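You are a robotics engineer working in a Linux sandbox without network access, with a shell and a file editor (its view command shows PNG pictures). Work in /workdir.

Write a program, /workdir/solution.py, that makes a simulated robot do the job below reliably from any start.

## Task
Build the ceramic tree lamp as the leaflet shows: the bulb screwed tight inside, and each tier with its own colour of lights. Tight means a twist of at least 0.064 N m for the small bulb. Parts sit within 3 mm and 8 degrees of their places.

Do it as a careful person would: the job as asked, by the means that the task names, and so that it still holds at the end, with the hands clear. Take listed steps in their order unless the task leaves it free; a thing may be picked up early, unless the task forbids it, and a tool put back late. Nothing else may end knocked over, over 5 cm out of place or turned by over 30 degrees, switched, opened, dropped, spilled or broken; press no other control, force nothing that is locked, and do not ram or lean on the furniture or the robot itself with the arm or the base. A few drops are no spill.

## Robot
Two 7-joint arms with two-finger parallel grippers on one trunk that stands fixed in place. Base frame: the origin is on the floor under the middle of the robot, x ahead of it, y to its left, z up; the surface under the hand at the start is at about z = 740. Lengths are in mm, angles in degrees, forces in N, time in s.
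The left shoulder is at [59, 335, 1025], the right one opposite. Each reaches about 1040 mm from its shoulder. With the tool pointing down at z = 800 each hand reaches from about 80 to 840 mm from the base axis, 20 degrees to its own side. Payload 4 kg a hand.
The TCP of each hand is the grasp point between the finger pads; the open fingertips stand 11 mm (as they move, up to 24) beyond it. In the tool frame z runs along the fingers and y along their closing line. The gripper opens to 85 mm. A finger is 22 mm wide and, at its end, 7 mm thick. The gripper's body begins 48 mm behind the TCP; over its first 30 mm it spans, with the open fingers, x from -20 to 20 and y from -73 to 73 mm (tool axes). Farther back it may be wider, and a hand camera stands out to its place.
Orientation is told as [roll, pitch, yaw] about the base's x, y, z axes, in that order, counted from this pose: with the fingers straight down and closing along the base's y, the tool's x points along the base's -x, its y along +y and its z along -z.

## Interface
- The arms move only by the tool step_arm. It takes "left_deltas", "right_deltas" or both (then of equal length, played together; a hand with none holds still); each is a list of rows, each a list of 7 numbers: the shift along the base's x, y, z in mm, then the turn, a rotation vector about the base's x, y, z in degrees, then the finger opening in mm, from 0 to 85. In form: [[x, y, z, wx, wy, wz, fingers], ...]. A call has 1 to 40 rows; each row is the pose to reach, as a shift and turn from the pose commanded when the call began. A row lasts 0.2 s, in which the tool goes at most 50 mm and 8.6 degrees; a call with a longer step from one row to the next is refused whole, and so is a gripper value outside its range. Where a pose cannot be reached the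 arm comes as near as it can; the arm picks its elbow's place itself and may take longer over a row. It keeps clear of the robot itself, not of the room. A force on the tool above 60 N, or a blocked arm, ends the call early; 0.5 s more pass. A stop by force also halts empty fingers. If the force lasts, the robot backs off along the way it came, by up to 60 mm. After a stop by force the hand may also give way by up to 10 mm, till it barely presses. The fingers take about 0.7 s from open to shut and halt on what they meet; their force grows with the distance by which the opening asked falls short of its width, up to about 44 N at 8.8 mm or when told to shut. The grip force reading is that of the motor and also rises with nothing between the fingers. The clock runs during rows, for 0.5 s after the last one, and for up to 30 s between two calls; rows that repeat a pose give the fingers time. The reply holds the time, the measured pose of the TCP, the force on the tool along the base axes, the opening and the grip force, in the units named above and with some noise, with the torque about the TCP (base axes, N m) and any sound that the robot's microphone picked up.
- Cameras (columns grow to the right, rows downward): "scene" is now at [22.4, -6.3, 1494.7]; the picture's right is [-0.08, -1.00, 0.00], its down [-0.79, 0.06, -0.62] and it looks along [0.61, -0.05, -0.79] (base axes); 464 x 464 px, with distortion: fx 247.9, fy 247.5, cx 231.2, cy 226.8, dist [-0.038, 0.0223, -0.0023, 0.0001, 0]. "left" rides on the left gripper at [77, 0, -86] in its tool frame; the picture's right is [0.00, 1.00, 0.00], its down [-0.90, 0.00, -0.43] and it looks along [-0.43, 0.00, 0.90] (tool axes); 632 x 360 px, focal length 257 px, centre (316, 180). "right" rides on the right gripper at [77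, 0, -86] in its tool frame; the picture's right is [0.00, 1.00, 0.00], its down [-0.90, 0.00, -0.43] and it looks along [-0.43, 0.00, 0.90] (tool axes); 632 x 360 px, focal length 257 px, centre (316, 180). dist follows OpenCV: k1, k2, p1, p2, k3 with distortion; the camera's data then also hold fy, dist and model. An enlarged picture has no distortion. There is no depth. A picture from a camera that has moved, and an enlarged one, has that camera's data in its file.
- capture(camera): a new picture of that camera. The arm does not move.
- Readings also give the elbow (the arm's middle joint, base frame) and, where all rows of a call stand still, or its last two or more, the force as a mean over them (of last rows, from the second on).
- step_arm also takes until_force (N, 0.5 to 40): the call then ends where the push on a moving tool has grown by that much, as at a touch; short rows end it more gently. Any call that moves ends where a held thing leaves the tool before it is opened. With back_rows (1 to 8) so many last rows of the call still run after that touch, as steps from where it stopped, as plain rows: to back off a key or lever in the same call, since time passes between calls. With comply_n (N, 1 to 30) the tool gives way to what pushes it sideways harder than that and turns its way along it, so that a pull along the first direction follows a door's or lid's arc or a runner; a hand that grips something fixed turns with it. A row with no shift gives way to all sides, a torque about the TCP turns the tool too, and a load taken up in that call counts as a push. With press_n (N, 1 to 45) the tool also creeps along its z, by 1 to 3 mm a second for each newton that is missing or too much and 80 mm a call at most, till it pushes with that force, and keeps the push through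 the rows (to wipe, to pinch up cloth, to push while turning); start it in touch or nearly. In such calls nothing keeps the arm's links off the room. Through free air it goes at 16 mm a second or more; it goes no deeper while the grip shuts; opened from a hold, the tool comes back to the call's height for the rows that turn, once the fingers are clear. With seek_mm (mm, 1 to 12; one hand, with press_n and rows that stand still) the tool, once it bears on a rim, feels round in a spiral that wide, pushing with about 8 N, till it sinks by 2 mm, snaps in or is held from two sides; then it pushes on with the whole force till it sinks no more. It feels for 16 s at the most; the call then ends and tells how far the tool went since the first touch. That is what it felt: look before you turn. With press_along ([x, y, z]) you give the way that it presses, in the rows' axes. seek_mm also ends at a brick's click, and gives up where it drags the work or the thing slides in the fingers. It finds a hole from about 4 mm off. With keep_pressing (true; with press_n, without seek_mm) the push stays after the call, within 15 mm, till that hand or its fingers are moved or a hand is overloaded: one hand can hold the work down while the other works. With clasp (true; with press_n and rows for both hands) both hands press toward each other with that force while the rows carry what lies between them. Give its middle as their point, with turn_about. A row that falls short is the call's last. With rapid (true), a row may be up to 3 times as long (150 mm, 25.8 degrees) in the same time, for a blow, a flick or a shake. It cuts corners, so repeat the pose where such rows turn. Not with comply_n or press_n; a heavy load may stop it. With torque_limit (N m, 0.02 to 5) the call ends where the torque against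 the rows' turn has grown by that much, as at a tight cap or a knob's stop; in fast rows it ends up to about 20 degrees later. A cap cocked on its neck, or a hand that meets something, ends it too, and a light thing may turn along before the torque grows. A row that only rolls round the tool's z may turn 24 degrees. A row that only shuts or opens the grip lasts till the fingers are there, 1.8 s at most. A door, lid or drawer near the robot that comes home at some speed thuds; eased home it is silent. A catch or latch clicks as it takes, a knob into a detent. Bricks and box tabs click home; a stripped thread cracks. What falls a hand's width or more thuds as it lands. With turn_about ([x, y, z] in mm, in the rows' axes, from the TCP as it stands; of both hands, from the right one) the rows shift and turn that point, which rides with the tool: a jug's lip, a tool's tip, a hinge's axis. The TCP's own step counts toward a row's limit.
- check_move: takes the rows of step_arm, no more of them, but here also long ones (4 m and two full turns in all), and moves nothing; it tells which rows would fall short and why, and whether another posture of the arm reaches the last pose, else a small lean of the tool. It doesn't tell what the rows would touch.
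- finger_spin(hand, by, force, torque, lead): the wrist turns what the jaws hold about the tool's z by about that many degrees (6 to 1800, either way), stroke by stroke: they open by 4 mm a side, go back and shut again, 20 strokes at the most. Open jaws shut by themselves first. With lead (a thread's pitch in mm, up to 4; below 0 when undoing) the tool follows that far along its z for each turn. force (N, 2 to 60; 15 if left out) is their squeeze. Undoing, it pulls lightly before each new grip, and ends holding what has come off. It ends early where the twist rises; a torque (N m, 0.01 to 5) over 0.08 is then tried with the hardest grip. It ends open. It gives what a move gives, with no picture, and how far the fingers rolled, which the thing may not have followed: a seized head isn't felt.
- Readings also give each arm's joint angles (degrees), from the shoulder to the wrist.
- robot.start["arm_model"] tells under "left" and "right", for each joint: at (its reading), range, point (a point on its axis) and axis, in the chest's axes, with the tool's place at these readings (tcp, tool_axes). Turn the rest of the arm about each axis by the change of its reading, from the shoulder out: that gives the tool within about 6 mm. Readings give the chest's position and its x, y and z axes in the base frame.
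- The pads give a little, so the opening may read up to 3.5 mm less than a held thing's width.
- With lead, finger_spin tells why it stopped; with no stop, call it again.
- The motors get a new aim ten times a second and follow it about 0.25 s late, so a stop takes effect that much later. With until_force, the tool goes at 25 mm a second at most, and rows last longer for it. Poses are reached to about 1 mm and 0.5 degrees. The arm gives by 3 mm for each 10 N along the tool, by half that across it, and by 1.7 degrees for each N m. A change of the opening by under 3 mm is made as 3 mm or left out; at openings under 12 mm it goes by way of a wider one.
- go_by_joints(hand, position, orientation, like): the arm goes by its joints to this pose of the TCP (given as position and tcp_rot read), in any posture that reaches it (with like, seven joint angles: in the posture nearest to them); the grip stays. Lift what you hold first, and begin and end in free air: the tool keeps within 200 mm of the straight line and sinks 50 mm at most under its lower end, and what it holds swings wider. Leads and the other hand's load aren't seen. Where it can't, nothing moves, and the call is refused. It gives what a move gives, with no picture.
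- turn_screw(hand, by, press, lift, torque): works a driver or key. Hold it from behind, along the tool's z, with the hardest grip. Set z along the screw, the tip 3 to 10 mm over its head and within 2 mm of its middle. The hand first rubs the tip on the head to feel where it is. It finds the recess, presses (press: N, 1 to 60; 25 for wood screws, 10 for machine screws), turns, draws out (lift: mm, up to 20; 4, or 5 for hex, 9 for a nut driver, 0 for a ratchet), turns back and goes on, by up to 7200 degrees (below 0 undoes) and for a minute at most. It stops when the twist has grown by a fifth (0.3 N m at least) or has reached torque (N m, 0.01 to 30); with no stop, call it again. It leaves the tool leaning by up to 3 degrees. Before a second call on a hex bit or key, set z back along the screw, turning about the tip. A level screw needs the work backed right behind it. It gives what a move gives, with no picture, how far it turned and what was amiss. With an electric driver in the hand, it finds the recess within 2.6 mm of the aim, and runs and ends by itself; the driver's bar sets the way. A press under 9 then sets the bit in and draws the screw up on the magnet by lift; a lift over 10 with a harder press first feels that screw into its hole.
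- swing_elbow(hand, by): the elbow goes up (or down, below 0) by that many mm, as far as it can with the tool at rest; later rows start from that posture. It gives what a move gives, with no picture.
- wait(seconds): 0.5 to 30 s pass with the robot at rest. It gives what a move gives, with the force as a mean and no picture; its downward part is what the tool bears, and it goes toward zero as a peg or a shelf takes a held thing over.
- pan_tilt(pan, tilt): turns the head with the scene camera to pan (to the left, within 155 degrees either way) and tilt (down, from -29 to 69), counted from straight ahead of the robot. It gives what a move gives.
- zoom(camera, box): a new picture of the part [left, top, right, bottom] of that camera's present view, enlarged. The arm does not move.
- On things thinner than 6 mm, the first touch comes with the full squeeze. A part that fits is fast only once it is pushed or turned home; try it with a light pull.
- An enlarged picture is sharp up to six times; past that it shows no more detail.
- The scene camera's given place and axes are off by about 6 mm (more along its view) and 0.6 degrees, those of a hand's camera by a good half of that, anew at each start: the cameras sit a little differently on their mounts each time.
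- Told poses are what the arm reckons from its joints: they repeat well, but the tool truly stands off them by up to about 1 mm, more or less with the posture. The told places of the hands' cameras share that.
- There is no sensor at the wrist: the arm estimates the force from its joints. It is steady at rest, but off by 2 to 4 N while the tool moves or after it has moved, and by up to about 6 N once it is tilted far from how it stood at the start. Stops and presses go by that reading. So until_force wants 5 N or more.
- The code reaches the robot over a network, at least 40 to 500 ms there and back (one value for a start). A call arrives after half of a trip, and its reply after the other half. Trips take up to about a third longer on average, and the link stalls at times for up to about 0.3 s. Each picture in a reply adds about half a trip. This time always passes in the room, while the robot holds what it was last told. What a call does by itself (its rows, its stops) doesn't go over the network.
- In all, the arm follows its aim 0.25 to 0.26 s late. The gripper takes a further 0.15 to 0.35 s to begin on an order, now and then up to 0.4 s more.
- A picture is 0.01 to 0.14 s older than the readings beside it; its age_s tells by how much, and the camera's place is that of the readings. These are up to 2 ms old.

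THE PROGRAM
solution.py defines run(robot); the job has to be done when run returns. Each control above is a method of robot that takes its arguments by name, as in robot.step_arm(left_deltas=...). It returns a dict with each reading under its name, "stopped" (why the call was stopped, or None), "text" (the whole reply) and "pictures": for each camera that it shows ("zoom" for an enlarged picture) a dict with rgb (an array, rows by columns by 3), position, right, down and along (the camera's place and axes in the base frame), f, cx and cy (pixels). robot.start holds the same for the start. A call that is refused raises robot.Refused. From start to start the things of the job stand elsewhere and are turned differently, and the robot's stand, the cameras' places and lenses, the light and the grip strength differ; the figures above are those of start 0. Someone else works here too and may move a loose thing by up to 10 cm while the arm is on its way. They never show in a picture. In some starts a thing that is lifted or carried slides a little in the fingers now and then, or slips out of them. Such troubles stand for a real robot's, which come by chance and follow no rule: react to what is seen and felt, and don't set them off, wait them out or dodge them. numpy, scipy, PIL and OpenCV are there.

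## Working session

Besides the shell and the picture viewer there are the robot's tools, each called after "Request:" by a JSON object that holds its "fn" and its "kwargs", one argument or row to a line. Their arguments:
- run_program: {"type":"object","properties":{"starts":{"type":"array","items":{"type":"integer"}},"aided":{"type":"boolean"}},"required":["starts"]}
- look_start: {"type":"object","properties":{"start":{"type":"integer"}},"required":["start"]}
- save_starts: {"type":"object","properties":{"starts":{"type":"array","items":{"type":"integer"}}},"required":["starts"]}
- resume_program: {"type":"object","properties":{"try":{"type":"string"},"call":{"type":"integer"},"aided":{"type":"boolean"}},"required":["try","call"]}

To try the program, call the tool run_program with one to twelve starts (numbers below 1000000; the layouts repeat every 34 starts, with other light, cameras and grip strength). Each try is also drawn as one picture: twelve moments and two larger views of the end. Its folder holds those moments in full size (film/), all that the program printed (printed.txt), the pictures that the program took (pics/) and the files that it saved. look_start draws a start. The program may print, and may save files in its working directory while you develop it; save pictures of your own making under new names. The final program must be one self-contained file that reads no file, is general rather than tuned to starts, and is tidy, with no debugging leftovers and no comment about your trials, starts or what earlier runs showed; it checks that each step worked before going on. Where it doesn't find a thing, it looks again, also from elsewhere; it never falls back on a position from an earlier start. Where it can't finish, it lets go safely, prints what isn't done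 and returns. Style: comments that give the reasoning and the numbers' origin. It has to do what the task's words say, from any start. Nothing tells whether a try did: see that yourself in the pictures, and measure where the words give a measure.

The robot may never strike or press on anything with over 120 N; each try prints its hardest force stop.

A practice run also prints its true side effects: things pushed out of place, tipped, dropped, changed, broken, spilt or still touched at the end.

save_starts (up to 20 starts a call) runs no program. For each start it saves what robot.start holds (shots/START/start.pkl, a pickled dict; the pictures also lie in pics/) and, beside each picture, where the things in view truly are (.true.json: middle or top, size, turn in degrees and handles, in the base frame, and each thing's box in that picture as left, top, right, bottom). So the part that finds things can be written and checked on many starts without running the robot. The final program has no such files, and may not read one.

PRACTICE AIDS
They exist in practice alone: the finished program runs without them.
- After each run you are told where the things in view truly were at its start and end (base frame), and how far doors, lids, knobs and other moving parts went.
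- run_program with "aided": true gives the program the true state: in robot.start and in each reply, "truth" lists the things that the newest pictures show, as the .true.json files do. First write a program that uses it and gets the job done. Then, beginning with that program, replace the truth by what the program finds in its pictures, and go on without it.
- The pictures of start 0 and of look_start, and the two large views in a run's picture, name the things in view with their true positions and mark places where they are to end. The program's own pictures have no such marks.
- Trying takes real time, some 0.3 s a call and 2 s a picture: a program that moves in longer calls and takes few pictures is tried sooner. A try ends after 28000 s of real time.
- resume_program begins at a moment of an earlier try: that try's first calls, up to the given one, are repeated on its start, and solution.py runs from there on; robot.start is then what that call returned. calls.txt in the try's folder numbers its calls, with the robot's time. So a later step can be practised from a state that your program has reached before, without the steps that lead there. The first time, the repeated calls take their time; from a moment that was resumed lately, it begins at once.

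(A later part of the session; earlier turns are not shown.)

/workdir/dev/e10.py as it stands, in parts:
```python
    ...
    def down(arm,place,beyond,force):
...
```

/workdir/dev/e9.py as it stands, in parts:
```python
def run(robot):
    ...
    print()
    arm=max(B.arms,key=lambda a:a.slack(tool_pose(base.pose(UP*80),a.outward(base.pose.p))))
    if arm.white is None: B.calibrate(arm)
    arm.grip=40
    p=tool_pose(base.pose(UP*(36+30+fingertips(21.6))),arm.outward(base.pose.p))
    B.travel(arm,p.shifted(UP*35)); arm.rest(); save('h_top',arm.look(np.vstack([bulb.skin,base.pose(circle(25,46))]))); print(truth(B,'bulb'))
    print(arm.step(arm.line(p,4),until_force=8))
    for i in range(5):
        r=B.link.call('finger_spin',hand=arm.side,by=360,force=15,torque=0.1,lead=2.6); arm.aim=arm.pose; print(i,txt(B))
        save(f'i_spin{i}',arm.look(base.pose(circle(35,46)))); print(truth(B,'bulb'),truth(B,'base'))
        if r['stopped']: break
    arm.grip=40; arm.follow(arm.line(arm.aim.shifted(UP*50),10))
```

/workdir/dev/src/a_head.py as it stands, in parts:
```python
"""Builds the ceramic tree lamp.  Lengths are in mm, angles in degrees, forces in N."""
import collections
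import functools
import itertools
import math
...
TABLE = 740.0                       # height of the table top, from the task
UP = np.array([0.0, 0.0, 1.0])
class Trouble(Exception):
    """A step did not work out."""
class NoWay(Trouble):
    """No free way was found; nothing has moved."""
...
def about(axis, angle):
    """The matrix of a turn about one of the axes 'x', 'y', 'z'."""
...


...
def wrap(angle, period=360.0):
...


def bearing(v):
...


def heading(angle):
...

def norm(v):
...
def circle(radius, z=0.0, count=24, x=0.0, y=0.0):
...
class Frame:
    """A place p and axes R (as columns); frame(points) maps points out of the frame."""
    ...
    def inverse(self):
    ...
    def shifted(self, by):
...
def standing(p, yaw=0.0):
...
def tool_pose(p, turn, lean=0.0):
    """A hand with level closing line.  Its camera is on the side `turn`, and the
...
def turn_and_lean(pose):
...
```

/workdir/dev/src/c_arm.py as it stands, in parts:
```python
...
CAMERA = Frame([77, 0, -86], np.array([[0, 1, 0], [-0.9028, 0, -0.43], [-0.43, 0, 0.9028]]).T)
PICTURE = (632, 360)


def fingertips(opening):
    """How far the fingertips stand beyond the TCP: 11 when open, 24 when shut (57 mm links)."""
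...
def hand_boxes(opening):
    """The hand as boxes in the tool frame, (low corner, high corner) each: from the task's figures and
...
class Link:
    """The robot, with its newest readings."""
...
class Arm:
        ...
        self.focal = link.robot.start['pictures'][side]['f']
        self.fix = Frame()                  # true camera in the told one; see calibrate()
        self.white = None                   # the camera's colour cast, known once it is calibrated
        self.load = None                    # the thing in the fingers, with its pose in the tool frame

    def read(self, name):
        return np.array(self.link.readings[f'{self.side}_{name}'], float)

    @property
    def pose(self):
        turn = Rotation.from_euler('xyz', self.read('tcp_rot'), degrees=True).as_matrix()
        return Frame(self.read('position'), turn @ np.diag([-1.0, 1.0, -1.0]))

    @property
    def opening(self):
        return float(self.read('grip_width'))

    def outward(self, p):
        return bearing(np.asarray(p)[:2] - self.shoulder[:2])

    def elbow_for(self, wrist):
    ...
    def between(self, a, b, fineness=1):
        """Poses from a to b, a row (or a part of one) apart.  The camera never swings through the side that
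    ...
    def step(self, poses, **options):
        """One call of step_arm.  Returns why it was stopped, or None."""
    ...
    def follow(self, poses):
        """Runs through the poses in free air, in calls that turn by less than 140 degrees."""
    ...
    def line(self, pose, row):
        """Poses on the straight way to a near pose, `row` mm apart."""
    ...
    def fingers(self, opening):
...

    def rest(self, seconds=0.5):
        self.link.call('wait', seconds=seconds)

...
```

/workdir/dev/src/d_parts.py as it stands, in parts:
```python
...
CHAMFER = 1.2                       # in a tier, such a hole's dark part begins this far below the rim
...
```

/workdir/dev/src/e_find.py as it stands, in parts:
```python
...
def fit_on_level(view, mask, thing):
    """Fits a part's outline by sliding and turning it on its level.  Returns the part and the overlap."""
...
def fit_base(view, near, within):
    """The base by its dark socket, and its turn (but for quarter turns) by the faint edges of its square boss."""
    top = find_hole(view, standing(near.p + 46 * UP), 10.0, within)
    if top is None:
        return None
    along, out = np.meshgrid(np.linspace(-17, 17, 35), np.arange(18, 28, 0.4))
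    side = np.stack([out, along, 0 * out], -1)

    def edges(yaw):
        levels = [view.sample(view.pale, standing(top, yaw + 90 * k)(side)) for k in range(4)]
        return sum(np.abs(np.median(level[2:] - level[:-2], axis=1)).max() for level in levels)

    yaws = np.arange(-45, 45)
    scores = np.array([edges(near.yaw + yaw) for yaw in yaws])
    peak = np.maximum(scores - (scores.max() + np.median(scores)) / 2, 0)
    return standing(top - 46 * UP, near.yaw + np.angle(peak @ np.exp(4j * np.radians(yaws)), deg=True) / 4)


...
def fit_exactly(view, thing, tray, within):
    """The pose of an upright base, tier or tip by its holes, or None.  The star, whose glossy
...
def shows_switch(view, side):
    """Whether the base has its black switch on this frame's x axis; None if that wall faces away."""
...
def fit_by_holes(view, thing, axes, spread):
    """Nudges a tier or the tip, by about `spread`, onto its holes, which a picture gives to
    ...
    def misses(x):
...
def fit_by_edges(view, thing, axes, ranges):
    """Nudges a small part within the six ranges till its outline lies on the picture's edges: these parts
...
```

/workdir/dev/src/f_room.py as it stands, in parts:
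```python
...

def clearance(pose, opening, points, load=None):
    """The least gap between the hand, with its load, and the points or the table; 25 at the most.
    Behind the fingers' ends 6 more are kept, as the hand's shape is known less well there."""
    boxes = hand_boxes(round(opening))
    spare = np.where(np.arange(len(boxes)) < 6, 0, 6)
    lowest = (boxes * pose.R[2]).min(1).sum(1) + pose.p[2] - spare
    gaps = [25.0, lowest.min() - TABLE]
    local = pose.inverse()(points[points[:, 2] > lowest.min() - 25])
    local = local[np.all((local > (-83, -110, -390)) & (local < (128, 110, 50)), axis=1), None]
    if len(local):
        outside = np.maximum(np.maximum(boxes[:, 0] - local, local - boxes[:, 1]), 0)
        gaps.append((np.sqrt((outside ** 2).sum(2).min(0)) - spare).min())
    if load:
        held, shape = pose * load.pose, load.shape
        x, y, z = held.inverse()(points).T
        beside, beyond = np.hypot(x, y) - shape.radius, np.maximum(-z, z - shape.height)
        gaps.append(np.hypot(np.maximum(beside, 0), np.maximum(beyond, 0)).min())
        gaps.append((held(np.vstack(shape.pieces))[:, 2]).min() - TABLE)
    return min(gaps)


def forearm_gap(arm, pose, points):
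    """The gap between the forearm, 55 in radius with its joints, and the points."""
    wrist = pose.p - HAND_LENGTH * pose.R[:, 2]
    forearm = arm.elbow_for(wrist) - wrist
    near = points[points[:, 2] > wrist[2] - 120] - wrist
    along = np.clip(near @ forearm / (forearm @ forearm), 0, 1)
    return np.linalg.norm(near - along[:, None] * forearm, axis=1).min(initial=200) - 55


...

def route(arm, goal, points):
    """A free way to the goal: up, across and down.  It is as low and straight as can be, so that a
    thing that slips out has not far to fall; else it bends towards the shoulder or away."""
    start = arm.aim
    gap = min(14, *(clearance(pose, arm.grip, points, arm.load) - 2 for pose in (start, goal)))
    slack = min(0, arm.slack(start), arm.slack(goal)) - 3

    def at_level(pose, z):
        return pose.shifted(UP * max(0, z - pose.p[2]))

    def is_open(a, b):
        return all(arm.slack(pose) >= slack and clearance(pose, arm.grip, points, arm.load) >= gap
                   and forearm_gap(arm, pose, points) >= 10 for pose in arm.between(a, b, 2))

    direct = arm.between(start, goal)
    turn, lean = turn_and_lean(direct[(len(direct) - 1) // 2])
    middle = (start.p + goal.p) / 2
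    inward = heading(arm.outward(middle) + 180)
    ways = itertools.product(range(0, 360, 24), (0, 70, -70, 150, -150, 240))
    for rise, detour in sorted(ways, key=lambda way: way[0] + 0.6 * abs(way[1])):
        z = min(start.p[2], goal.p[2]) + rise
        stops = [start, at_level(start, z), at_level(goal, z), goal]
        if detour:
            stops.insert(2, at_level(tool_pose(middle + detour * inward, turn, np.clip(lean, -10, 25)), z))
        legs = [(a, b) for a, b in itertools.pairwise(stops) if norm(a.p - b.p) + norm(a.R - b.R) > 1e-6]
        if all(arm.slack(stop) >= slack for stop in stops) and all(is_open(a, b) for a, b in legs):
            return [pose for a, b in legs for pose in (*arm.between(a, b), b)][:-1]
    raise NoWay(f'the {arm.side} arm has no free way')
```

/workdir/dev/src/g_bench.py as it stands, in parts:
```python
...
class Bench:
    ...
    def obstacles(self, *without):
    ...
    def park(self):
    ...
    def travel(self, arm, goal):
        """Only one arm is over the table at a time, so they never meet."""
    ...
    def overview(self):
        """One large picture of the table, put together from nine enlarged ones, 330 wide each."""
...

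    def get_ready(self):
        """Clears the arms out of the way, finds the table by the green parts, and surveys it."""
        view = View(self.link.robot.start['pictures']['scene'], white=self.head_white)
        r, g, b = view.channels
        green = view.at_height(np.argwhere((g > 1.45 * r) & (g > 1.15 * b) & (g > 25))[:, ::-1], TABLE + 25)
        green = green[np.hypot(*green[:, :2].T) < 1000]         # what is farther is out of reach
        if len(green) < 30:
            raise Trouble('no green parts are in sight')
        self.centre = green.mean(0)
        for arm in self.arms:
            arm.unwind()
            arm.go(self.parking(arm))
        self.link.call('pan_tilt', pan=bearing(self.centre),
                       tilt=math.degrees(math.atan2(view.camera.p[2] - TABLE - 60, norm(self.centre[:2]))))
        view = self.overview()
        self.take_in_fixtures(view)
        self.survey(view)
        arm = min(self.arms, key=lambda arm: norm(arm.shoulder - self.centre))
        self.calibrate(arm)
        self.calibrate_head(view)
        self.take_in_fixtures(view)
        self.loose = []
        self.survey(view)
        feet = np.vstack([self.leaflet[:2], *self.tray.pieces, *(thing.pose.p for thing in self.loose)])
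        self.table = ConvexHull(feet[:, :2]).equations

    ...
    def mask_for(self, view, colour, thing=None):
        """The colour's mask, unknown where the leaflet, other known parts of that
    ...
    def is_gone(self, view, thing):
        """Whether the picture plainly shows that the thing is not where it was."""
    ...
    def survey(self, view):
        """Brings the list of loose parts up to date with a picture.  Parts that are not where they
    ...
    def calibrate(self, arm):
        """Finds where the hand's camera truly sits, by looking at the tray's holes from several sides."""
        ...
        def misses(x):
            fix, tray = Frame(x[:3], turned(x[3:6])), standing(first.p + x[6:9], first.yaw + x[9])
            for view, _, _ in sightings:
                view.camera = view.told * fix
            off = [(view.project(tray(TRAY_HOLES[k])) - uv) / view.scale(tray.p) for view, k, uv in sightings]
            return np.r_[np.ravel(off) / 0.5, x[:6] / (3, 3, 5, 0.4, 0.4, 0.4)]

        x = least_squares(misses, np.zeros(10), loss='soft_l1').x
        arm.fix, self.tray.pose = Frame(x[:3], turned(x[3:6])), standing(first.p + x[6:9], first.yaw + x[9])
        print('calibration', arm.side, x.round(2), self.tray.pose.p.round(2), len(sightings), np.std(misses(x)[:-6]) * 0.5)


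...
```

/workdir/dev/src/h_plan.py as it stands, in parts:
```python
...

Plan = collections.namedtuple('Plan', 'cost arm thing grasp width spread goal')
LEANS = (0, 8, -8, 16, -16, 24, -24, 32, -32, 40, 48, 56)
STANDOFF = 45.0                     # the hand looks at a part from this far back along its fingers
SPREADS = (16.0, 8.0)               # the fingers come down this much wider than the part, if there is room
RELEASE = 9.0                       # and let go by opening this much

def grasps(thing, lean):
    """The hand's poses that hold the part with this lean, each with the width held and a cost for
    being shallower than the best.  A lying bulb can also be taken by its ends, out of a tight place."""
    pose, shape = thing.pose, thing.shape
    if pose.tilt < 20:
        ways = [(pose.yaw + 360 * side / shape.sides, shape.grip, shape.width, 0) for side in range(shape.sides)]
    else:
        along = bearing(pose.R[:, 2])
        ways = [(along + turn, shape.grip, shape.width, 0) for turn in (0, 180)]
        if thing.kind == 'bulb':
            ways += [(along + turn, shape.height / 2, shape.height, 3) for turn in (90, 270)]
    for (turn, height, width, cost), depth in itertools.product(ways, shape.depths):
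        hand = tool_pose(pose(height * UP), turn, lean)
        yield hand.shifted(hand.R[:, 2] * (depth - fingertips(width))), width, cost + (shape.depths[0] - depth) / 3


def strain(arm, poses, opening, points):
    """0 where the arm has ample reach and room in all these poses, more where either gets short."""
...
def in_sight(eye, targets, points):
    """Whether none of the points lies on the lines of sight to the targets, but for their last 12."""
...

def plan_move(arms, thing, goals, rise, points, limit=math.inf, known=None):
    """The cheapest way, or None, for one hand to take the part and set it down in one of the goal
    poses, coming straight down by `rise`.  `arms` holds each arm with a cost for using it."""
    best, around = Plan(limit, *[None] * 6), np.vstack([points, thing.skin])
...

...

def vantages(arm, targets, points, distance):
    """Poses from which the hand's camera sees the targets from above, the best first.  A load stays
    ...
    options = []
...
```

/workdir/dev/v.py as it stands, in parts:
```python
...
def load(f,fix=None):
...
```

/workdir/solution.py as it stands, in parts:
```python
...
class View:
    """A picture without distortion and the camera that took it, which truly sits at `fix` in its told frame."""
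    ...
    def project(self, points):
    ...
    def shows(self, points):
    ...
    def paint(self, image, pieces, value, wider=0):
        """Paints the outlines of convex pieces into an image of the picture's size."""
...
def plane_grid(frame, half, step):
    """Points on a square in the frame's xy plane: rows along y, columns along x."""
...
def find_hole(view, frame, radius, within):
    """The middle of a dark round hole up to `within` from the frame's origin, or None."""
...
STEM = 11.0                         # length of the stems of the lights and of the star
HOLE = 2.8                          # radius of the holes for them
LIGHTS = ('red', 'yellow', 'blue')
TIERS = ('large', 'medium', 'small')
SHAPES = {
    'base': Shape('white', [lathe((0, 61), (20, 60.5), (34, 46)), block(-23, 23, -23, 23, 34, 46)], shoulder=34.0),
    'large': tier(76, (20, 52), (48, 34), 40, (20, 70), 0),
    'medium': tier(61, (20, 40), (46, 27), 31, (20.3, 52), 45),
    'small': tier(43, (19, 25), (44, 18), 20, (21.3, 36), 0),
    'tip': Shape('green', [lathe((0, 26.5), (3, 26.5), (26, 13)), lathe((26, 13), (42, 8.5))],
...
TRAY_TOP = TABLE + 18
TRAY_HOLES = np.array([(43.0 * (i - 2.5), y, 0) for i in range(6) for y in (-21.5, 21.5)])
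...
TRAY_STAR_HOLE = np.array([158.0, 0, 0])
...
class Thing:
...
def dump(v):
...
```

```bash
cd /workdir/dev; python3 - <<'E'
def sub(f,a,b):
    s=open(f).read(); assert s.count(a)==1,(f,a,s.count(a)); open(f,'w').write(s.replace(a,b))
s=open('src/h_plan.py').read()
a=s.index('def plan_move'); b=s.index('def vantages')
s=s[:a]+'''def placing_cost(arm, kind, place, width, goal, rise, points):
    """The cost of setting a part down at the goal with the hand at `place`."""
    lean = turn_and_lean(place)[1]
    if abs(place.R[2, 1]) > 0.09 or abs(lean) > 85:
        return math.inf
    poses = [place, place.shifted(UP * rise), place.shifted(-STANDOFF * place.R[:, 2])]
    cost = strain(arm, poses, width + RELEASE, points) + abs(lean) / 16
    if cost < math.inf and kind in LIGHTS and not in_sight(arm.camera(poses[1]).p, goal.p + STEM * UP, points):
        cost += 2
    return cost + 2 * (kind in ('star', *LIGHTS) and 12 < lean < 50)     # the part would hide its own stem


def plan_move(arms, fee, thing, seat, points, limit=math.inf, known=None):
    """The cheapest way under the limit, or None, for one hand to take the part and set it into the
    seat.  fee(arm, grasp) is an added cost; `known` keeps the costs of placing between calls."""
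    best, around = Plan(limit, *[None] * 5), np.vstack([points, thing.skin])
    known = {} if known is None else known
    for lean, arm in itertools.product(LEANS, arms):
        for grasp, width, cost in grasps(thing, lean):
            cost += fee(arm, grasp) + abs(lean) / 16 + abs(wrap(turn_and_lean(grasp)[0] - arm.outward(grasp.p))) / 300
            if cost >= best.cost:
                continue
            back = -STANDOFF * grasp.R[:, 2]
            poses = [grasp, grasp.shifted(back / 2), grasp.shifted(back), grasp.shifted(30 * UP)]
            for rank, spread in enumerate(SPREADS):
                tight = 1.5 * rank + strain(arm, poses, width + spread, points)
                if tight < 2.5:
                    break
            cost += tight
            if cost >= best.cost or clearance(grasp, width + 5, around) < 1:
                continue
            hand = thing.pose.inverse() * grasp
            for goal in seat.poses:
                place = goal * hand
                key = (arm.side, *np.round(place.p), *np.round(place.R[:, 0], 1))
                if key not in known:
                    known[key] = placing_cost(arm, thing.kind, place, width, goal, seat.rise, points)
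                if cost + known[key] < best.cost:
                    best = Plan(cost + known[key], arm, thing, grasp, width, spread)
    return best if best.arm else None


'''+s[b:]
s=s.replace("""Plan = collections.namedtuple('Plan', 'cost arm thing grasp width spread goal')
""","""Plan = collections.namedtuple('Plan', 'cost arm thing grasp width spread')
# Where a part is to go: any of the poses, coming straight down by `rise`.  A part with a stem or a thread
# enters a dark hole, the mouth: (its height above the seated part's foot, its radius).
Seat = collections.namedtuple('Seat', 'poses rise mouth', defaults=(26.0, None))
""")
s=s.replace('''def grasps(thing, lean):''','''def upright_at(places, yaw=0.0, sides=24):
    return [standing(place, yaw + 360 * side / sides) for place in places for side in range(sides)]


def grasps(thing, lean):''')
open('src/h_plan.py','w').write(s)

s=open('src/f_room.py').read()
a=s.index('def route')
s=s[:a]+'''def route(arm, goal, points):
    """A free way to the goal: up, across and down.  It is as low and straight as can be, so that a
    thing that slips out has not far to fall; else it bends towards the shoulder or away."""
    start = arm.aim
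    slack = min(0, arm.slack(start), arm.slack(goal)) - 3

    def at_level(pose, z):
        return pose.shifted(UP * max(0, z - pose.p[2]))

    def is_open(a, b):
        gap = 12
        if norm((a.p - b.p)[:2]) + norm(a.R - b.R) < 1e-6:      # straight up or down, as tight as the end is
            gap = min(gap, clearance(min(a, b, key=lambda pose: pose.p[2]), arm.grip, points, arm.load) - 2)
        return all(arm.slack(pose) >= slack and clearance(pose, arm.grip, points, arm.load) >= gap
                   and forearm_gap(arm, pose, points) >= 10 for pose in arm.between(a, b, 2))

    # A loose part, 60 high at the most, may have been moved into the way unseen.
    level = max(min(start.p[2], goal.p[2]),
                *(pose.p[2] + TABLE + 66 - lowest(pose, arm.grip, arm.load) for pose in (start, goal)))
    direct = arm.between(start, goal)
    turn, lean = turn_and_lean(direct[(len(direct) - 1) // 2])
    middle = (start.p + goal.p) / 2
    inward = heading(arm.outward(middle) + 180)
    ways = itertools.product(range(0, 360, 24), (0, 70, -70, 150, -150, 240))
    for rise, detour in sorted(ways, key=lambda way: way[0] + 0.6 * abs(way[1])):
        z = level + rise
        stops = [start, at_level(start, z), at_level(goal, z), goal]
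        if detour:
            stops.insert(2, at_level(tool_pose(middle + detour * inward, turn, np.clip(lean, -10, 25)), z))
        legs = [(a, b) for a, b in itertools.pairwise(stops) if norm(a.p - b.p) + norm(a.R - b.R) > 1e-6]
        if all(arm.slack(stop) >= slack for stop in stops) and all(is_open(a, b) for a, b in legs):
            return [pose for a, b in legs for pose in (*arm.between(a, b), b)][:-1]
    raise NoWay(f'the {arm.side} arm has no free way')
'''
a=s.index('def clearance'); b=s.index('def forearm_gap')
s=s[:a]+'''def lowest(pose, opening, load=None):
    """The height of the lowest point of the hand with its load."""
    hand = ((hand_boxes(round(opening)) * pose.R[2]).min(1).sum(1) + pose.p[2] - SPARE).min()
    return min(hand, (pose * load.pose)(np.vstack(load.shape.pieces))[:, 2].min()) if load else hand


def clearance(pose, opening, points, load=None):
    """The least gap between the hand, with its load, and the points or the table; 25 at the most."""
    boxes, low = hand_boxes(round(opening)), lowest(pose, opening, load)
    gaps = [25.0, low - TABLE]
    local = pose.inverse()(points[points[:, 2] > low - 25])
    local = local[np.all((local > (-83, -110, -390)) & (local < (128, 110, 50)), axis=1), None]
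    if len(local):
        outside = np.maximum(np.maximum(boxes[:, 0] - local, local - boxes[:, 1]), 0)
        gaps.append((np.sqrt((outside ** 2).sum(2).min(0)) - SPARE).min())
    if load:
        x, y, z = (pose * load.pose).inverse()(points).T
        beside, beyond = np.hypot(x, y) - load.shape.radius, np.maximum(-z, z - load.shape.height)
        gaps.append(np.hypot(np.maximum(beside, 0), np.maximum(beyond, 0)).min())
    return min(gaps)


'''+s[b:]
s=s.replace('''def lowest(''','''SPARE = np.array([0] * 6 + [6] * 8)       # kept round each of the hand's boxes; only the fingers' ends are known exactly


def lowest(''',1)
open('src/f_room.py','w').write(s)
sub('src/g_bench.py',"""x[:6] / (3, 3, 5, 0.4, 0.4, 0.4)]
""","""x[:6] / (3, 3, 5, 0.4, 0.4, 0.4), (tray.p[2] - TRAY_TOP) / 0.4]
""")
sub('src/g_bench.py',"np.std(misses(x)[:-6]) * 0.5)\n","np.std(misses(x)[:-7]) * 0.5)  #D\n")
E
cat > src/i_hands.py <<'E'

# ---------------------------------------------------------------- taking parts

class Taker(Bench):
    def __init__(self, robot):
        super().__init__(robot)
        self.failures = []                  # (arm, grasp) of each grip that did not work out

    def fee(self, arm, grasp):
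        """Changing arms and calibrating a camera take time; a grip that failed is likely to fail again."""
        alike = sum(arm is other and norm(grasp.p - failed.p) < 15 and norm(grasp.R - failed.R) < 0.7
                    for other, failed in self.failures)
        return 0.7 * (arm is not self.busy) + 1.5 * (arm.white is None) + 2 * alike

    def look_at(self, arm, targets, frame=None, distance=170.0, skip=0):
        """Goes where the targets are in view and takes a picture that shows the points `frame`."""
        if arm.white is None:
            self.calibrate(arm)
        for pose in itertools.islice(vantages(arm, targets, self.obstacles(), distance), 3 * skip, 3 * skip + 4):
            try:
                self.travel(arm, pose)
            except NoWay:
                continue
            arm.rest()
            return arm.look(targets if frame is None else frame)
        raise NoWay(f'the {arm.side} hand finds no place to look from')

    def refit(self, view, thing):
        """Corrects a loose part's pose by a picture.  Tells whether the part was seen well enough."""
        fitted, overlap = fit_on_level(view, self.mask_for(view, thing.shape.colour, thing), thing)
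        seen = overlap > (0.4 if thing.kind == 'star' else 0.55) and view.shows(thing.middle)
        exact = fit_exactly(view, fitted if seen else thing, self.tray.pose, 10)
        self.last_refit = (overlap, exact is not None)  #D
        if seen or (exact and thing.shape.holes is not None):
            thing.pose = exact or fitted.pose
            return True
        return False

    def measure(self, arm, thing):
        """Looks round from where the hand is, then closely at the part."""
        arm.rest()
        view = arm.look()
        self.survey(view)
        rec('wide', arm, view, self, self.loose)  #D
        if thing not in self.loose:
            raise Trouble(f'the {thing} is no longer where it was')
        for other in self.loose:
            if other.kind in LIGHTS and norm(other.middle - thing.middle) < 120:
                self.refit(view, other)
        view = arm.look(thing.surroundings)
        before = thing.pose  #D
        if not self.refit(view, thing):
            rec('unseen', arm, view, self, [thing], self.last_refit)  #D
            raise Trouble(f'the {thing} does not show well')
        rec('close', arm, view, self, [thing], self.last_refit, thing.pose.p - before.p, wrap(thing.pose.yaw - before.yaw))  #D

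    def take(self, plan):
        """Goes to the part, measures it, takes it and lifts it."""
        arm, thing = plan.arm, plan.thing
        hand = thing.pose.inverse() * plan.grasp
        say('take', thing, arm.side, plan.cost, np.array(turn_and_lean(plan.grasp)), plan.grasp.p, plan.width, plan.spread)  #D
        if arm.white is None:
            self.calibrate(arm)
        self.failures.append((arm, plan.grasp))
        arm.grip = min(85.0, plan.width + plan.spread)
        self.travel(arm, plan.grasp.shifted(-STANDOFF * plan.grasp.R[:, 2]))
        self.measure(arm, thing)
        grasp = thing.pose * hand
        back = -grasp.R[:, 2]
        if norm(grasp.p - plan.grasp.p) > 12 or norm(grasp.R - plan.grasp.R) > 0.3 or strain(
                arm, [grasp, grasp.shifted(20 * back)], arm.grip, self.obstacles(thing)) == math.inf:
            raise NoWay(f'the grip on the {thing} has to be chosen anew')
        arm.follow(arm.line(grasp.shifted(0.8 * STANDOFF * back), 10))
        if arm.step(arm.line(grasp.shifted(8 * back), 5) + [grasp.shifted(k * back) for k in (5, 2.5, 0)], until_force=10):
            say(txt(self))  #D
            arm.back_off()
            raise Trouble(f'the fingers met something on their way to the {thing}')
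        arm.fingers(0.0)
        if abs(arm.opening - plan.width) > 4:
            say(txt(self))  #D
            arm.fingers(min(85.0, plan.width + plan.spread))
            arm.back_off()
            raise Trouble(f'the fingers did not close on the {thing}')
        self.failures.pop()
        self.loose.remove(thing)
        if thing.kind == 'star':            # the pads turn its faces to lie on them
            thing.pose = Frame(thing.pose.p, about('z', wrap(arm.pose.yaw - thing.pose.yaw, 180) * (thing.pose.tilt < 20))
                               @ thing.pose.R)
        arm.load = Thing(thing.kind, arm.pose.inverse() * thing.pose)
        self.check_load(arm, carried=False)
        arm.follow(arm.line(arm.aim.shifted(30 * UP), 8))

    def check_load(self, arm, carried, also=()):
        """Measures how the part sits in the fingers, in a picture that also shows the points given.
        One picture can't tell a shift ahead from a slide downward: a part that still stands on
        the table can only be off ahead, and one that has been carried may have slid."""
        arm.rest()
        if arm.opening < arm.load.shape.width - 9:
            raise Trouble(f'the {arm.load} has slipped out')
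        held, axes = arm.held, about('z', turn_and_lean(arm.pose)[0])
        view = arm.look(np.vstack([held.surroundings, *also]))
        if held.shape.holes is not None:
            spread = (0.3, 0.3, 1.5, 0.3, 2, 0.5) if carried else (1.5, 2, 0.1, 0.3, 0.5, 2)
            pose, fit = fit_by_holes(view, held, axes, np.array(spread))
        else:
            shifts = [(0, 0), (-1.2, 1.2), (-12, 1.5)] if carried else [(-2.4, 2.4), (-2.1, 2.1), (0, 0)]
            pose, fit = fit_by_edges(view, held, axes, shifts + [(0, 0), (-12, 12) if carried else (-6, 6), (0, 0)])
        rec('hover' if carried else 'gripped', arm, view, self, [Thing(held.kind, pose)], fit, axes.T @ (pose.p - held.pose.p), axes.T @ Rotation.from_matrix(pose.R @ held.pose.R.T).as_rotvec(degrees=True), arm.opening)  #D
        if fit > 0.45:
            arm.load.pose = arm.pose.inverse() * pose
        return view
E
cat > src/j_put.py <<'E'


# ---------------------------------------------------------------- setting parts down

class Setter(Taker):
    def choose_goal(self, arm, seat):
        """The seat's pose that suits the grip best."""
        points, hand = self.obstacles(), arm.load.pose.inverse()
        costs = [placing_cost(arm, arm.load.kind, goal * hand, arm.opening, goal, seat.rise, points)
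                 + abs(wrap((goal * hand).yaw - arm.aim.yaw)) / 300 for goal in seat.poses]
        if min(costs, default=math.inf) == math.inf:
            raise NoWay(f'the {arm.load} does not reach its place in this grip')
        return seat.poses[np.argmin(costs)]

    def aim(self, arm, seat):
        """Brings the load over the seat and measures both there.  Returns the load's goal."""
        def hover():
            return (goal * arm.load.pose.inverse()).shifted(seat.rise * UP)

        goal = self.choose_goal(arm, seat)
        say('put', arm.load, goal.p, np.array(turn_and_lean(hover())))  #D
        self.travel(arm, hover())
        if seat.mouth is None:
            self.check_load(arm, carried=True)
        else:
            height, radius = seat.mouth
            mouth = standing(goal.p + height * UP)
            around = mouth(circle(2 * radius + 8))
            view = self.check_load(arm, carried=True, also=[around])
            view.paint(view.hidden, arm.held.pieces, 1)
            found = find_hole(view, mouth, radius, 6)
            rec('mouth', arm, view, self, [], None if found is None else found - mouth.p)  #D
            if found is None:               # the load may hide it
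                view = self.look_at(arm, mouth(circle(radius + 1, count=6)), around, distance=135)
                found = find_hole(view, mouth, radius, 8)
                rec('mouth2', arm, view, self, [], None if found is None else found - mouth.p)  #D
                if found is None:
                    raise Trouble(f'the hole for the {arm.load} is not where it was')
                self.travel(arm, hover())
                self.check_load(arm, carried=True)
            goal = goal.shifted(found - mouth.p)
        arm.follow(arm.line(hover(), 4))
        return goal

    def feel_home(self, arm, place):
        """Lowers the load till it bears.  Where it stops short, it is tried again a little to each side."""
        start = 14.0
        for offset in np.vstack([np.zeros((2, 3)), circle(1.6, count=6), circle(3.4, count=10)]):
            spot = place.shifted(offset)
            arm.follow(arm.line(spot.shifted(start * UP), 5))
            stopped = arm.step(arm.line(spot.shifted(-4 * UP), 1.0), until_force=6)
            high = arm.pose.p[2] - place.p[2]
            say('  feel', offset, stopped and stopped[:30], high, arm.read('ft_force'), arm.opening)  #D
            if arm.opening < arm.load.shape.width - 9:
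                raise Trouble(f'the {arm.load} has slipped out')
            if high < 3:
                return
            start = high + 3
            arm.follow([spot.shifted(start * UP)])
        raise Trouble(f'the {arm.load} does not go home')

    def stir_home(self, arm, place):
        """Sets a light into a tier.  That tips under less force than the arm can feel, so the stem
        is stirred round just inside the rim, to find the hole, and stops 1 short of its seat."""
        arm.follow(arm.line(place.shifted((STEM + 4) * UP), 4))
        rim = place.shifted((STEM - 2.5) * UP)
        arm.follow(arm.line(rim, 2) + [rim.shifted(offset) for offset in circle(1.3, count=6)] + [rim])
        stopped = arm.step(arm.line(place.shifted(UP), 1.5), until_force=7)
        arm.rest(); rec('deep', arm, arm.look(arm.held.surroundings), self, [arm.held], stopped, arm.pose.p - place.p, arm.read('ft_force'))  #D
        if arm.pose.p[2] - place.p[2] > 7:
            raise Trouble(f'the {arm.load} does not go home')

    def let_go(self, arm):
        """Opens the fingers and draws them back.  Returns the part that was held."""
        thing = arm.held
        arm.fingers(min(85.0, arm.opening + RELEASE))
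        arm.load = None
        return thing

    def spots_aside(self, thing):
        """Places where a part can wait: bare table, the roomiest first, or the tray's free holes for a
        part with a stem.  Between the parts there is surely table."""
        points = self.obstacles(thing, self.tray)
        if thing.kind in ('star', *LIGHTS):
            spots = self.tray.pose(np.vstack([TRAY_HOLES, TRAY_STAR_HOLE]))
            least, apart = thing.shape.radius + 8, 40
        else:
            points = np.vstack([points, self.tray.skin])
            spots = plane_grid(standing(self.tray.pose((0, 120, TABLE - TRAY_TOP))), 400, 12).reshape(-1, 3)
            spots = spots[np.all(spots[:, :2] @ self.table[:, :2].T + self.table[:, 2] < -15, axis=1)]
            least, apart = max(thing.shape.radius, thing.shape.height / 2) + 12, 60
        room = KDTree(points[points[:, 2] < TABLE + 80, :2]).query(spots[:, :2])[0]
        far = np.min([np.linalg.norm(spots - arm.shoulder, axis=1) for arm in self.arms], axis=0)
        chosen = []
        for i in np.argsort(0.15 * np.abs(far - 560) - np.minimum(room, 90)):
            if room[i] > least and all(norm(spots[i] - spot) > apart for spot in chosen):
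                chosen.append(spots[i])
        return chosen[:6]

    def seat_aside(self, thing, spot):
        """The seat at such a place.  The bulb lies on its side there; all else stands."""
        if thing.kind in ('star', *LIGHTS):
            return Seat(upright_at([spot - STEM * UP], self.tray.pose.yaw), mouth=(STEM, 3.0))
        if thing.kind != 'bulb':
            return Seat(upright_at([spot]))
        pose = thing.pose
        lying = about('z', -bearing(pose.R[:, 2])) @ pose.R if abs(pose.tilt - 90) < 20 else thing.shape.fallen
        centred = Frame(thing.shape.radius * UP - lying[:, 2] * thing.shape.height / 2, lying)
        return Seat([frame * centred for frame in upright_at([spot])])

    def set_aside(self, arm, seat):
        goal = self.aim(arm, seat)
        self.feel_home(arm, goal * arm.load.pose.inverse())
        self.loose.append(Thing(self.let_go(arm).kind, goal))
        arm.back_off()

    def plan_stopover(self, thing, seat, limit):
        """Where no one grip suits both the part and its seat, it is set down on the way and taken anew.
        Returns the plan for the first move and its seat, if both moves together cost less than the limit."""
        points, known = self.obstacles(thing), {}
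        for spot in self.spots_aside(thing):
            aside, costs = self.seat_aside(thing, spot), []
            for pose in aside.poses[:24 // thing.shape.sides if aside.poses[0].tilt < 20 else 24]:
                onward = plan_move(self.arms, self.fee, Thing(thing.kind, pose), seat, points,
                                   min(limit, min(costs, default=math.inf) + 1.5), known)
                costs.append(onward.cost if onward else math.inf)
            good = [pose for pose, cost in zip(aside.poses, itertools.cycle(costs)) if cost < min(costs) + 1.5]
            aside = aside._replace(poses=good)
            plan = plan_move(self.arms, self.fee, thing, aside, points, limit - min(costs)) if good else None
            if plan:
                return plan, aside
        return None

    def fetch(self, kind, seat):
        """Takes a part of this kind in a grip that suits the seat.  Returns the arm."""
        for _ in range(3):
            things, best = [thing for thing in self.loose if thing.kind == kind], None
            if not things:
                raise Trouble(f'no {Thing(kind, None)} is in sight')
            for thing in sorted(things, key=lambda thing: norm(thing.middle - seat.poses[0].p)):
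                best = plan_move(self.arms, self.fee, thing, seat, self.obstacles(thing),
                                 best.cost if best else math.inf) or best
            # The bulb has to be turned upright, which costs about 6 at best; a stopover is worth 3.
            limit = best.cost - 3 if best else math.inf
            ways = (self.plan_stopover(thing, seat, limit) for thing in things if limit > (8 if kind == 'bulb' else 4))
            stopover = next(filter(None, ways), None)
            if stopover:
                say('stopover; direct', best and best.cost)  #D
                self.take(stopover[0])
                self.set_aside(stopover[0].arm, stopover[1])
            elif best:
                self.take(best)
                return best.arm
            else:
                break
        raise Trouble(f'no hand can bring the {Thing(kind, None)} to its place')
E
cat > src/k_build.py <<'E'


# ---------------------------------------------------------------- building the lamp

class Builder(Setter):
    def __init__(self, robot):
        super().__init__(robot)
        self.colours = None                 # of the lights, for each tier from the bottom up
        self.switch = None                  # the way that the switch faces, counted from the base's x axis
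        self.tight = False

    def part(self, kind):
        return next(thing for thing in self.tree if thing.kind == kind)

    def steps_left(self):
        """The parts that are not on the lamp yet, in the leaflet's order."""
        kinds = ['base', 'bulb', *(kind for tier, colour in zip(TIERS, self.colours or LIGHTS)
                                   for kind in (tier, *[colour] * 4)), 'tip', 'star']
        for thing in self.tree:
            kinds.remove(thing.kind)
        return kinds

    def nearest_arm(self, place):
        return max(self.arms, key=lambda arm: arm.slack(tool_pose(place, arm.outward(place))) + 15 * (arm is self.busy))

    def seat_for(self, kind):
        base = self.part('base').pose
        if kind == 'bulb':                  # it stands 9 deep in the socket before its thread bites
            return Seat(upright_at([base(37 * UP)]), mouth=(9.0, 10.0))
        if kind == 'star':                  # on the leaflet it faces the way that the switch does
            return Seat(upright_at([self.part('tip').pose((42 - STEM) * UP)], base.yaw + self.switch + 90, 2),
                        mouth=(STEM, SHAPES['tip'].bore))
        if kind in LIGHTS:
            tier = self.part(TIERS[self.colours.index(kind)])
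            places = [place for place in tier.pose(tier.shape.sockets - STEM * UP)
                      if all(norm(place - thing.pose.p) > 10 for thing in self.tree)]
            return Seat(upright_at(places), mouth=(STEM - CHAMFER, HOLE))
        stack = ('base', *TIERS, 'tip')
        below = self.part(stack[stack.index(kind) - 1])
        # Each collar has 2 degrees of play, which is not to add up.  The large tier comes down over the bulb.
        yaw = below.pose.yaw + np.clip(wrap(base.yaw - below.pose.yaw, 90), -1, 1)
        return Seat(upright_at([below.pose(below.shape.shoulder * UP)], yaw, 4), 68.0 if kind == 'large' else 26.0)

    # ---- the base and the bulb

    def begin_with_base(self):
        base = next((thing for thing in self.loose if thing.kind == 'base'), None)
        if base is None:
            raise Trouble('the base is not in sight')
        arm = self.nearest_arm(base.pose(90 * UP))
        view = self.look_at(arm, base.pose(circle(23, 46, 4)), base.skin)
        pose = fit_base(view, base.pose, 25)
        if pose is None:
            raise Trouble('the base is no longer where it was')
        base.pose = pose
        rec('base', arm, view, self, [base], pose.p, pose.yaw)  #D
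        self.switch = self.find_switch(arm, base)
        say('switch', wrap(pose.yaw + self.switch))  #D
        self.loose.remove(base)
        self.tree.append(base)

    def find_switch(self, arm, base):
        """The switch is in line with one side of the boss.  The head sees the near sides, a hand the others."""
        def look(view):
            for way in list(unknown):
                side = standing(base.pose.p, base.pose.yaw + way)
                if in_sight(view.camera.p, side((62, 0, 10)), self.obstacles(base)):
                    seen = shows_switch(view, side)
                    if seen is not None:
                        unknown[:] = [way] if seen else [other for other in unknown if other != way]
                    if seen:
                        return

        unknown = [0, 90, 180, 270]
        look(self.head_look(base.surroundings))
        for skip, way in itertools.product((0, 1), list(unknown)):
            if len(unknown) > 1 and way in unknown:
                side = standing(base.pose.p, base.pose.yaw + way)
                with contextlib.suppress(NoWay):
                    look(self.look_at(arm, side([(135, 0, 10)]), side(circle(30, 10, x=62)), skip=skip))
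        if len({way % 180 for way in unknown}) != 1:
            raise Trouble('the switch on the base is not in sight')
        return unknown[0]

    def screw_tight(self):
        """Turns the bulb till the twist rises to 0.11 N m twice running: that is well over the 0.064 asked
        for, and under the 0.15 at which the base would turn along on the table.  The pitch is 2.7."""
        base, bulb = self.part('base'), self.part('bulb')
        place = bulb.pose((29 + fingertips(bulb.shape.width)) * UP)
        arm = self.nearest_arm(place)
        if arm.white is None:
            self.calibrate(arm)
        arm.grip = bulb.shape.width + 20
        grasp = tool_pose(place, arm.outward(place))
        self.travel(arm, grasp.shifted(STANDOFF * UP))
        if arm.step(arm.line(grasp, 4), until_force=10):
            arm.back_off()
            raise Trouble('the fingers met something on their way to the bulb')
        arm.fingers(0.0)
        if abs(arm.opening - bulb.shape.width) > 4:
            arm.fingers(bulb.shape.width + 20)
            arm.back_off()
            self.tree.remove(bulb)
            raise Trouble('the bulb is not in its socket')
        rolled = stops = 0
        while stops < 2 and rolled < 1800:
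            reply = self.link.call('finger_spin', hand=arm.side, by=20 if stops else 360, force=15, torque=0.11, lead=2.7)
            say('  spin', txt(self, arm))  #D
            stops = stops + 1 if 'twist' in (reply['stopped'] or '') else 0
            rolled += max(20, abs(reply['fingers rolled']))
        arm.aim = arm.pose
        arm.fingers(bulb.shape.width + 20)
        arm.back_off()
        if stops < 2:
            raise Trouble('the bulb does not get tight')
        self.tight = True
        # The base may have gone along a little.
        view = self.look_at(arm, base.pose(circle(23, 46, 4)), base.skin)
        base.pose = turn_of_base(view, standing((*grasp.p[:2], TABLE), base.pose.yaw))
        bulb.pose = standing(base.pose(30 * UP))
        rec('base2', arm, view, self, [base, bulb], base.pose.p, base.pose.yaw)  #D

    # ---- the other parts

    def add(self, kind):
        """Fetches a part, unless it is in a hand already, sets it on the lamp and checks it there."""
        seat = self.seat_for(kind)
        arm = self.busy if self.busy and self.busy.load else self.fetch(kind, seat)
        goal = self.aim(arm, seat)
        (self.stir_home if kind in LIGHTS else self.feel_home)(arm, goal * arm.load.pose.inverse())
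        thing = Thing(self.let_go(arm).kind, goal)
        self.tree.append(thing)
        arm.back_off()
        if kind != 'bulb' and not self.sits(arm, thing):
            self.tree.remove(thing)
            raise Trouble(f'the {thing} does not sit in its place')

    def sits(self, arm, thing):
        """Whether a part that has just been let go of is in its place."""
        if thing.shape.holes is None:
            arm.rest()
            view = arm.look(thing.surroundings)
            _, overlap = fit_on_level(view, self.mask_for(view, thing.shape.colour, thing), thing)
            pose, fit = fit_by_edges(view, thing, np.eye(3), [(-2.4, 2.4)] * 2 + [(0, 0)] * 4)
            rec('placed', arm, view, self, [Thing(thing.kind, pose)], overlap, fit, pose.p - thing.pose.p, self.is_gone(view, thing))  #D
            return overlap > 0.4 or fit > 0.6
        view = self.look_at(arm, thing.pose(thing.shape.holes), thing.skin)
        pose, count = fit_by_holes(view, thing, np.eye(3), np.array([5.0, 5, 5, 3, 3, 5]))
        exact = fit_exactly(view, thing, self.tray.pose, 6)
        rec('seated', arm, view, self, [Thing(thing.kind, pose)], count, pose.p - thing.pose.p, pose.tilt, exact and exact.p - thing.pose.p, exact and wrap(exact.yaw - thing.pose.yaw, 90))  #D
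        if exact is None or abs(pose.p[2] - thing.pose.p[2]) > 4 or pose.tilt > 4:
            return False
        thing.pose = standing(exact.p, exact.yaw if thing.kind in TIERS else thing.pose.yaw)
        return True

    # ---- the whole job

    def recover(self, trouble):
        arm = self.busy
        if arm and arm.load and arm.opening < arm.load.shape.width - 9:
            arm.load = None
        if arm and arm.load:
            arm.follow(arm.line(arm.aim.shifted(15 * UP), 5))
        elif not isinstance(trouble, NoWay):
            self.look_round()

    def build(self):
        self.get_ready()
        say('ready', self.colours, [str(t) for t in self.loose if t.pose.tilt > 20], len(self.loose))  #D
        failures = 0
        while self.steps_left():
            kind = self.steps_left()[0]
            try:
                if kind == 'base':
                    self.begin_with_base()
                elif kind == 'large' and not self.tight:
                    self.screw_tight()
                else:
                    self.add(kind)
                failures = 0
            except Trouble as trouble:
                failures += 1
                if failures == 6:
                    raise
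                print(f'Trying again: {trouble}.')
                say('TROUBLE', txt(self, self.busy))  #D
                self.recover(trouble)
        self.park()


def run(robot):
    begin(robot)  #D
    builder = Builder(robot)
    try:
        builder.build()
        print('The lamp is built.')
    except (Trouble, robot.Refused) as trouble:
        print(f'Given up: {trouble}.  Not done: {builder.steps_left()}')
    finish(builder)  #D
E
python3 - <<'E'
def sub(f,a,b):
    s=open(f).read(); assert s.count(a)==1,(f,a,s.count(a)); open(f,'w').write(s.replace(a,b))
sub('src/a_head.py','import collections\n','import collections\nimport contextlib\n')
sub('src/c_arm.py','''    def outward(self, p):''','''    @property
    def held(self):
        return Thing(self.load.kind, self.pose * self.load.pose)

    def outward(self, p):''')
sub('src/c_arm.py','''    def rest(self''','''    def back_off(self):
        self.follow(self.line(self.aim.shifted(-STANDOFF * self.aim.R[:, 2]), 8))

    def rest(self''')
sub('src/c_arm.py','''PICTURE = (632, 360)
''','''PICTURE = (632, 360)
STANDOFF = 45.0                     # the hand looks at a part from this far back along its fingers
''')
sub('src/h_plan.py','''STANDOFF = 45.0                     # the hand looks at a part from this far back along its fingers
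''','')
sub('src/e_find.py','''    """The base by its dark socket, and its turn (but for quarter turns) by the faint edges of its square boss."""
    top = find_hole(view, standing(near.p + 46 * UP), 10.0, within)
    if top is None:
        return None
''','''    """The base by its dark socket."""
    top = find_hole(view, standing(near.p + 46 * UP), 10.0, within)
    return None if top is None else turn_of_base(view, standing(top - 46 * UP, near.yaw))


def turn_of_base(view, near):
    """The base's pose with its turn set right, but for quarter turns, by the faint edges of its square boss."""
    top = near.p + 46 * UP
''')
sub('src/e_find.py','return standing(top - 46 * UP, near.yaw + np.angle','return standing(near.p, near.yaw + np.angle')
sub('src/g_bench.py','''    def get_ready(self):''','''    def head_look(self, points):
        """A picture by the head, enlarged to these points."""
        self.park()
        uv = View(self.link.call('capture', camera='scene')['pictures']['scene'], self.head_fix).project(points)
        box = [int(v) for v in (*(uv.min(0) - 8), *(uv.max(0) + 8))]
        return View(self.link.call('zoom', camera='scene', box=box)['pictures']['zoom'], self.head_fix, self.head_white)

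    def look_round(self):
        view = self.overview()
        self.survey(view)
        rec('over', None, view, self, self.loose + self.tree, len(self.loose))  #D

    def get_ready(self):''')
E
cat > dbg.py <<'E'


# ---- DEV helpers
import sys,pickle,time,os
np.set_printoptions(precision=1,suppress=True,linewidth=200)
DEV=dict(recs=[],t0=time.time())
def fmt(x):
    if isinstance(x,(float,np.floating)): return f'{x:.2f}'
    if isinstance(x,np.ndarray): return '['+' '.join(f'{v:.1f}' for v in x.ravel())+']'
    if isinstance(x,(tuple,list)): return '('+' '.join(map(fmt,x))+')'
    return str(x)
def say(*a):
    print(f"{DEV['link'].readings['time']:5.0f}" if 'link' in DEV else '',*map(fmt,a))
def begin(robot):
    sys.stdout=open('log.txt','w',buffering=1); os.makedirs('rec',exist_ok=True)
    init=Link.__init__
    def i2(s,r): init(s,r); DEV['link']=s
    Link.__init__=i2
    call=Link.call
    def c2(s,control,**k):
        r=call(s,control,**k)
        for l in r['text'].split('\n'):
            if 'heard' in l: say('   HEARD',l)
        if r.get('stopped') and 'until_force' not in k and control!='finger_spin': say('   STOP',control,r['stopped'])
        return r
    Link.call=c2
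def pack(t): return (t.kind,t.pose.p,t.pose.R)
def rec(tag,arm,v,B,things,*info):
    n=len(DEV['recs']); say(f'  #{n}',tag,*info)
    cv2.imwrite(f'rec/{n}.jpg',v.rgb[:,:,::-1],[cv2.IMWRITE_JPEG_QUALITY,95,cv2.IMWRITE_JPEG_SAMPLING_FACTOR,cv2.IMWRITE_JPEG_SAMPLING_FACTOR_444])
    DEV['recs'].append(dict(n=n,tag=tag,view=dict(position=v.told.p,right=v.told.R[:,0],down=v.told.R[:,1],along=v.told.R[:,2],f=v.f,cx=v.middle[0]+.5,cy=v.middle[1]+.5),
        camera=(v.camera.p,v.camera.R),white=v.white,side=arm and arm.side,hand=arm and (arm.pose.p,arm.pose.R),opening=arm and arm.opening,load=arm and arm.load and pack(arm.load),
        things=[pack(t) for t in things],tree=[pack(t) for t in B.tree],loose=[pack(t) for t in B.loose],tray=pack(B.tray),info=fmt(info)))
    pickle.dump(dict(recs=DEV['recs'],leaflet=B.leaflet,backdrop=B.backdrop,table=getattr(B,'table',None),centre=B.centre,colours=B.colours,switch=B.switch),open('recs.pkl','wb'))
def truth(B,name):
    T=B.link.readings.get('truth') or []; T=T['things'] if isinstance(T,dict) else T
    return [{k:t[k] for k in ('centre','yaw','tilt','foot_top_z') if k in t} for t in T if name in t['name']]
def txt(B,arm=None):
    other={'left':'right','right':'left'}.get((arm or B.busy or B.arms[0]).side)
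    return ' | '.join(l for l in B.link.readings['text'].split('\n') if not any(k in l for k in ('joint angles','elbow:','chest','head pan','truth',other+'_','time:')))
def finish(B):
    say('END real',time.time()-DEV['t0'],'cpu',time.process_time())
    if B.tree:
        try:
            v=B.head_look(np.vstack([t.skin for t in B.tree])); rec('end',None,v,B,[])
        except Exception as e: say('no end picture',e)
E
cat > build.sh <<'E'
#!/bin/bash
# build.sh            -> dev build (with #D lines and dbg.py) ; build.sh final -> clean build ; other args are appended
cd /workdir
if [ "$1" = final ]; then cat dev/src/*.py | grep -v '  #D$' > solution.py; else cat dev/src/*.py dev/dbg.py "$@" > solution.py; fi
python3 -m py_compile solution.py
E
./build.sh; python3 -m pyflakes ../solution.py 2>&1 | head
```

```text
python3.13: No module named pyflakes
```

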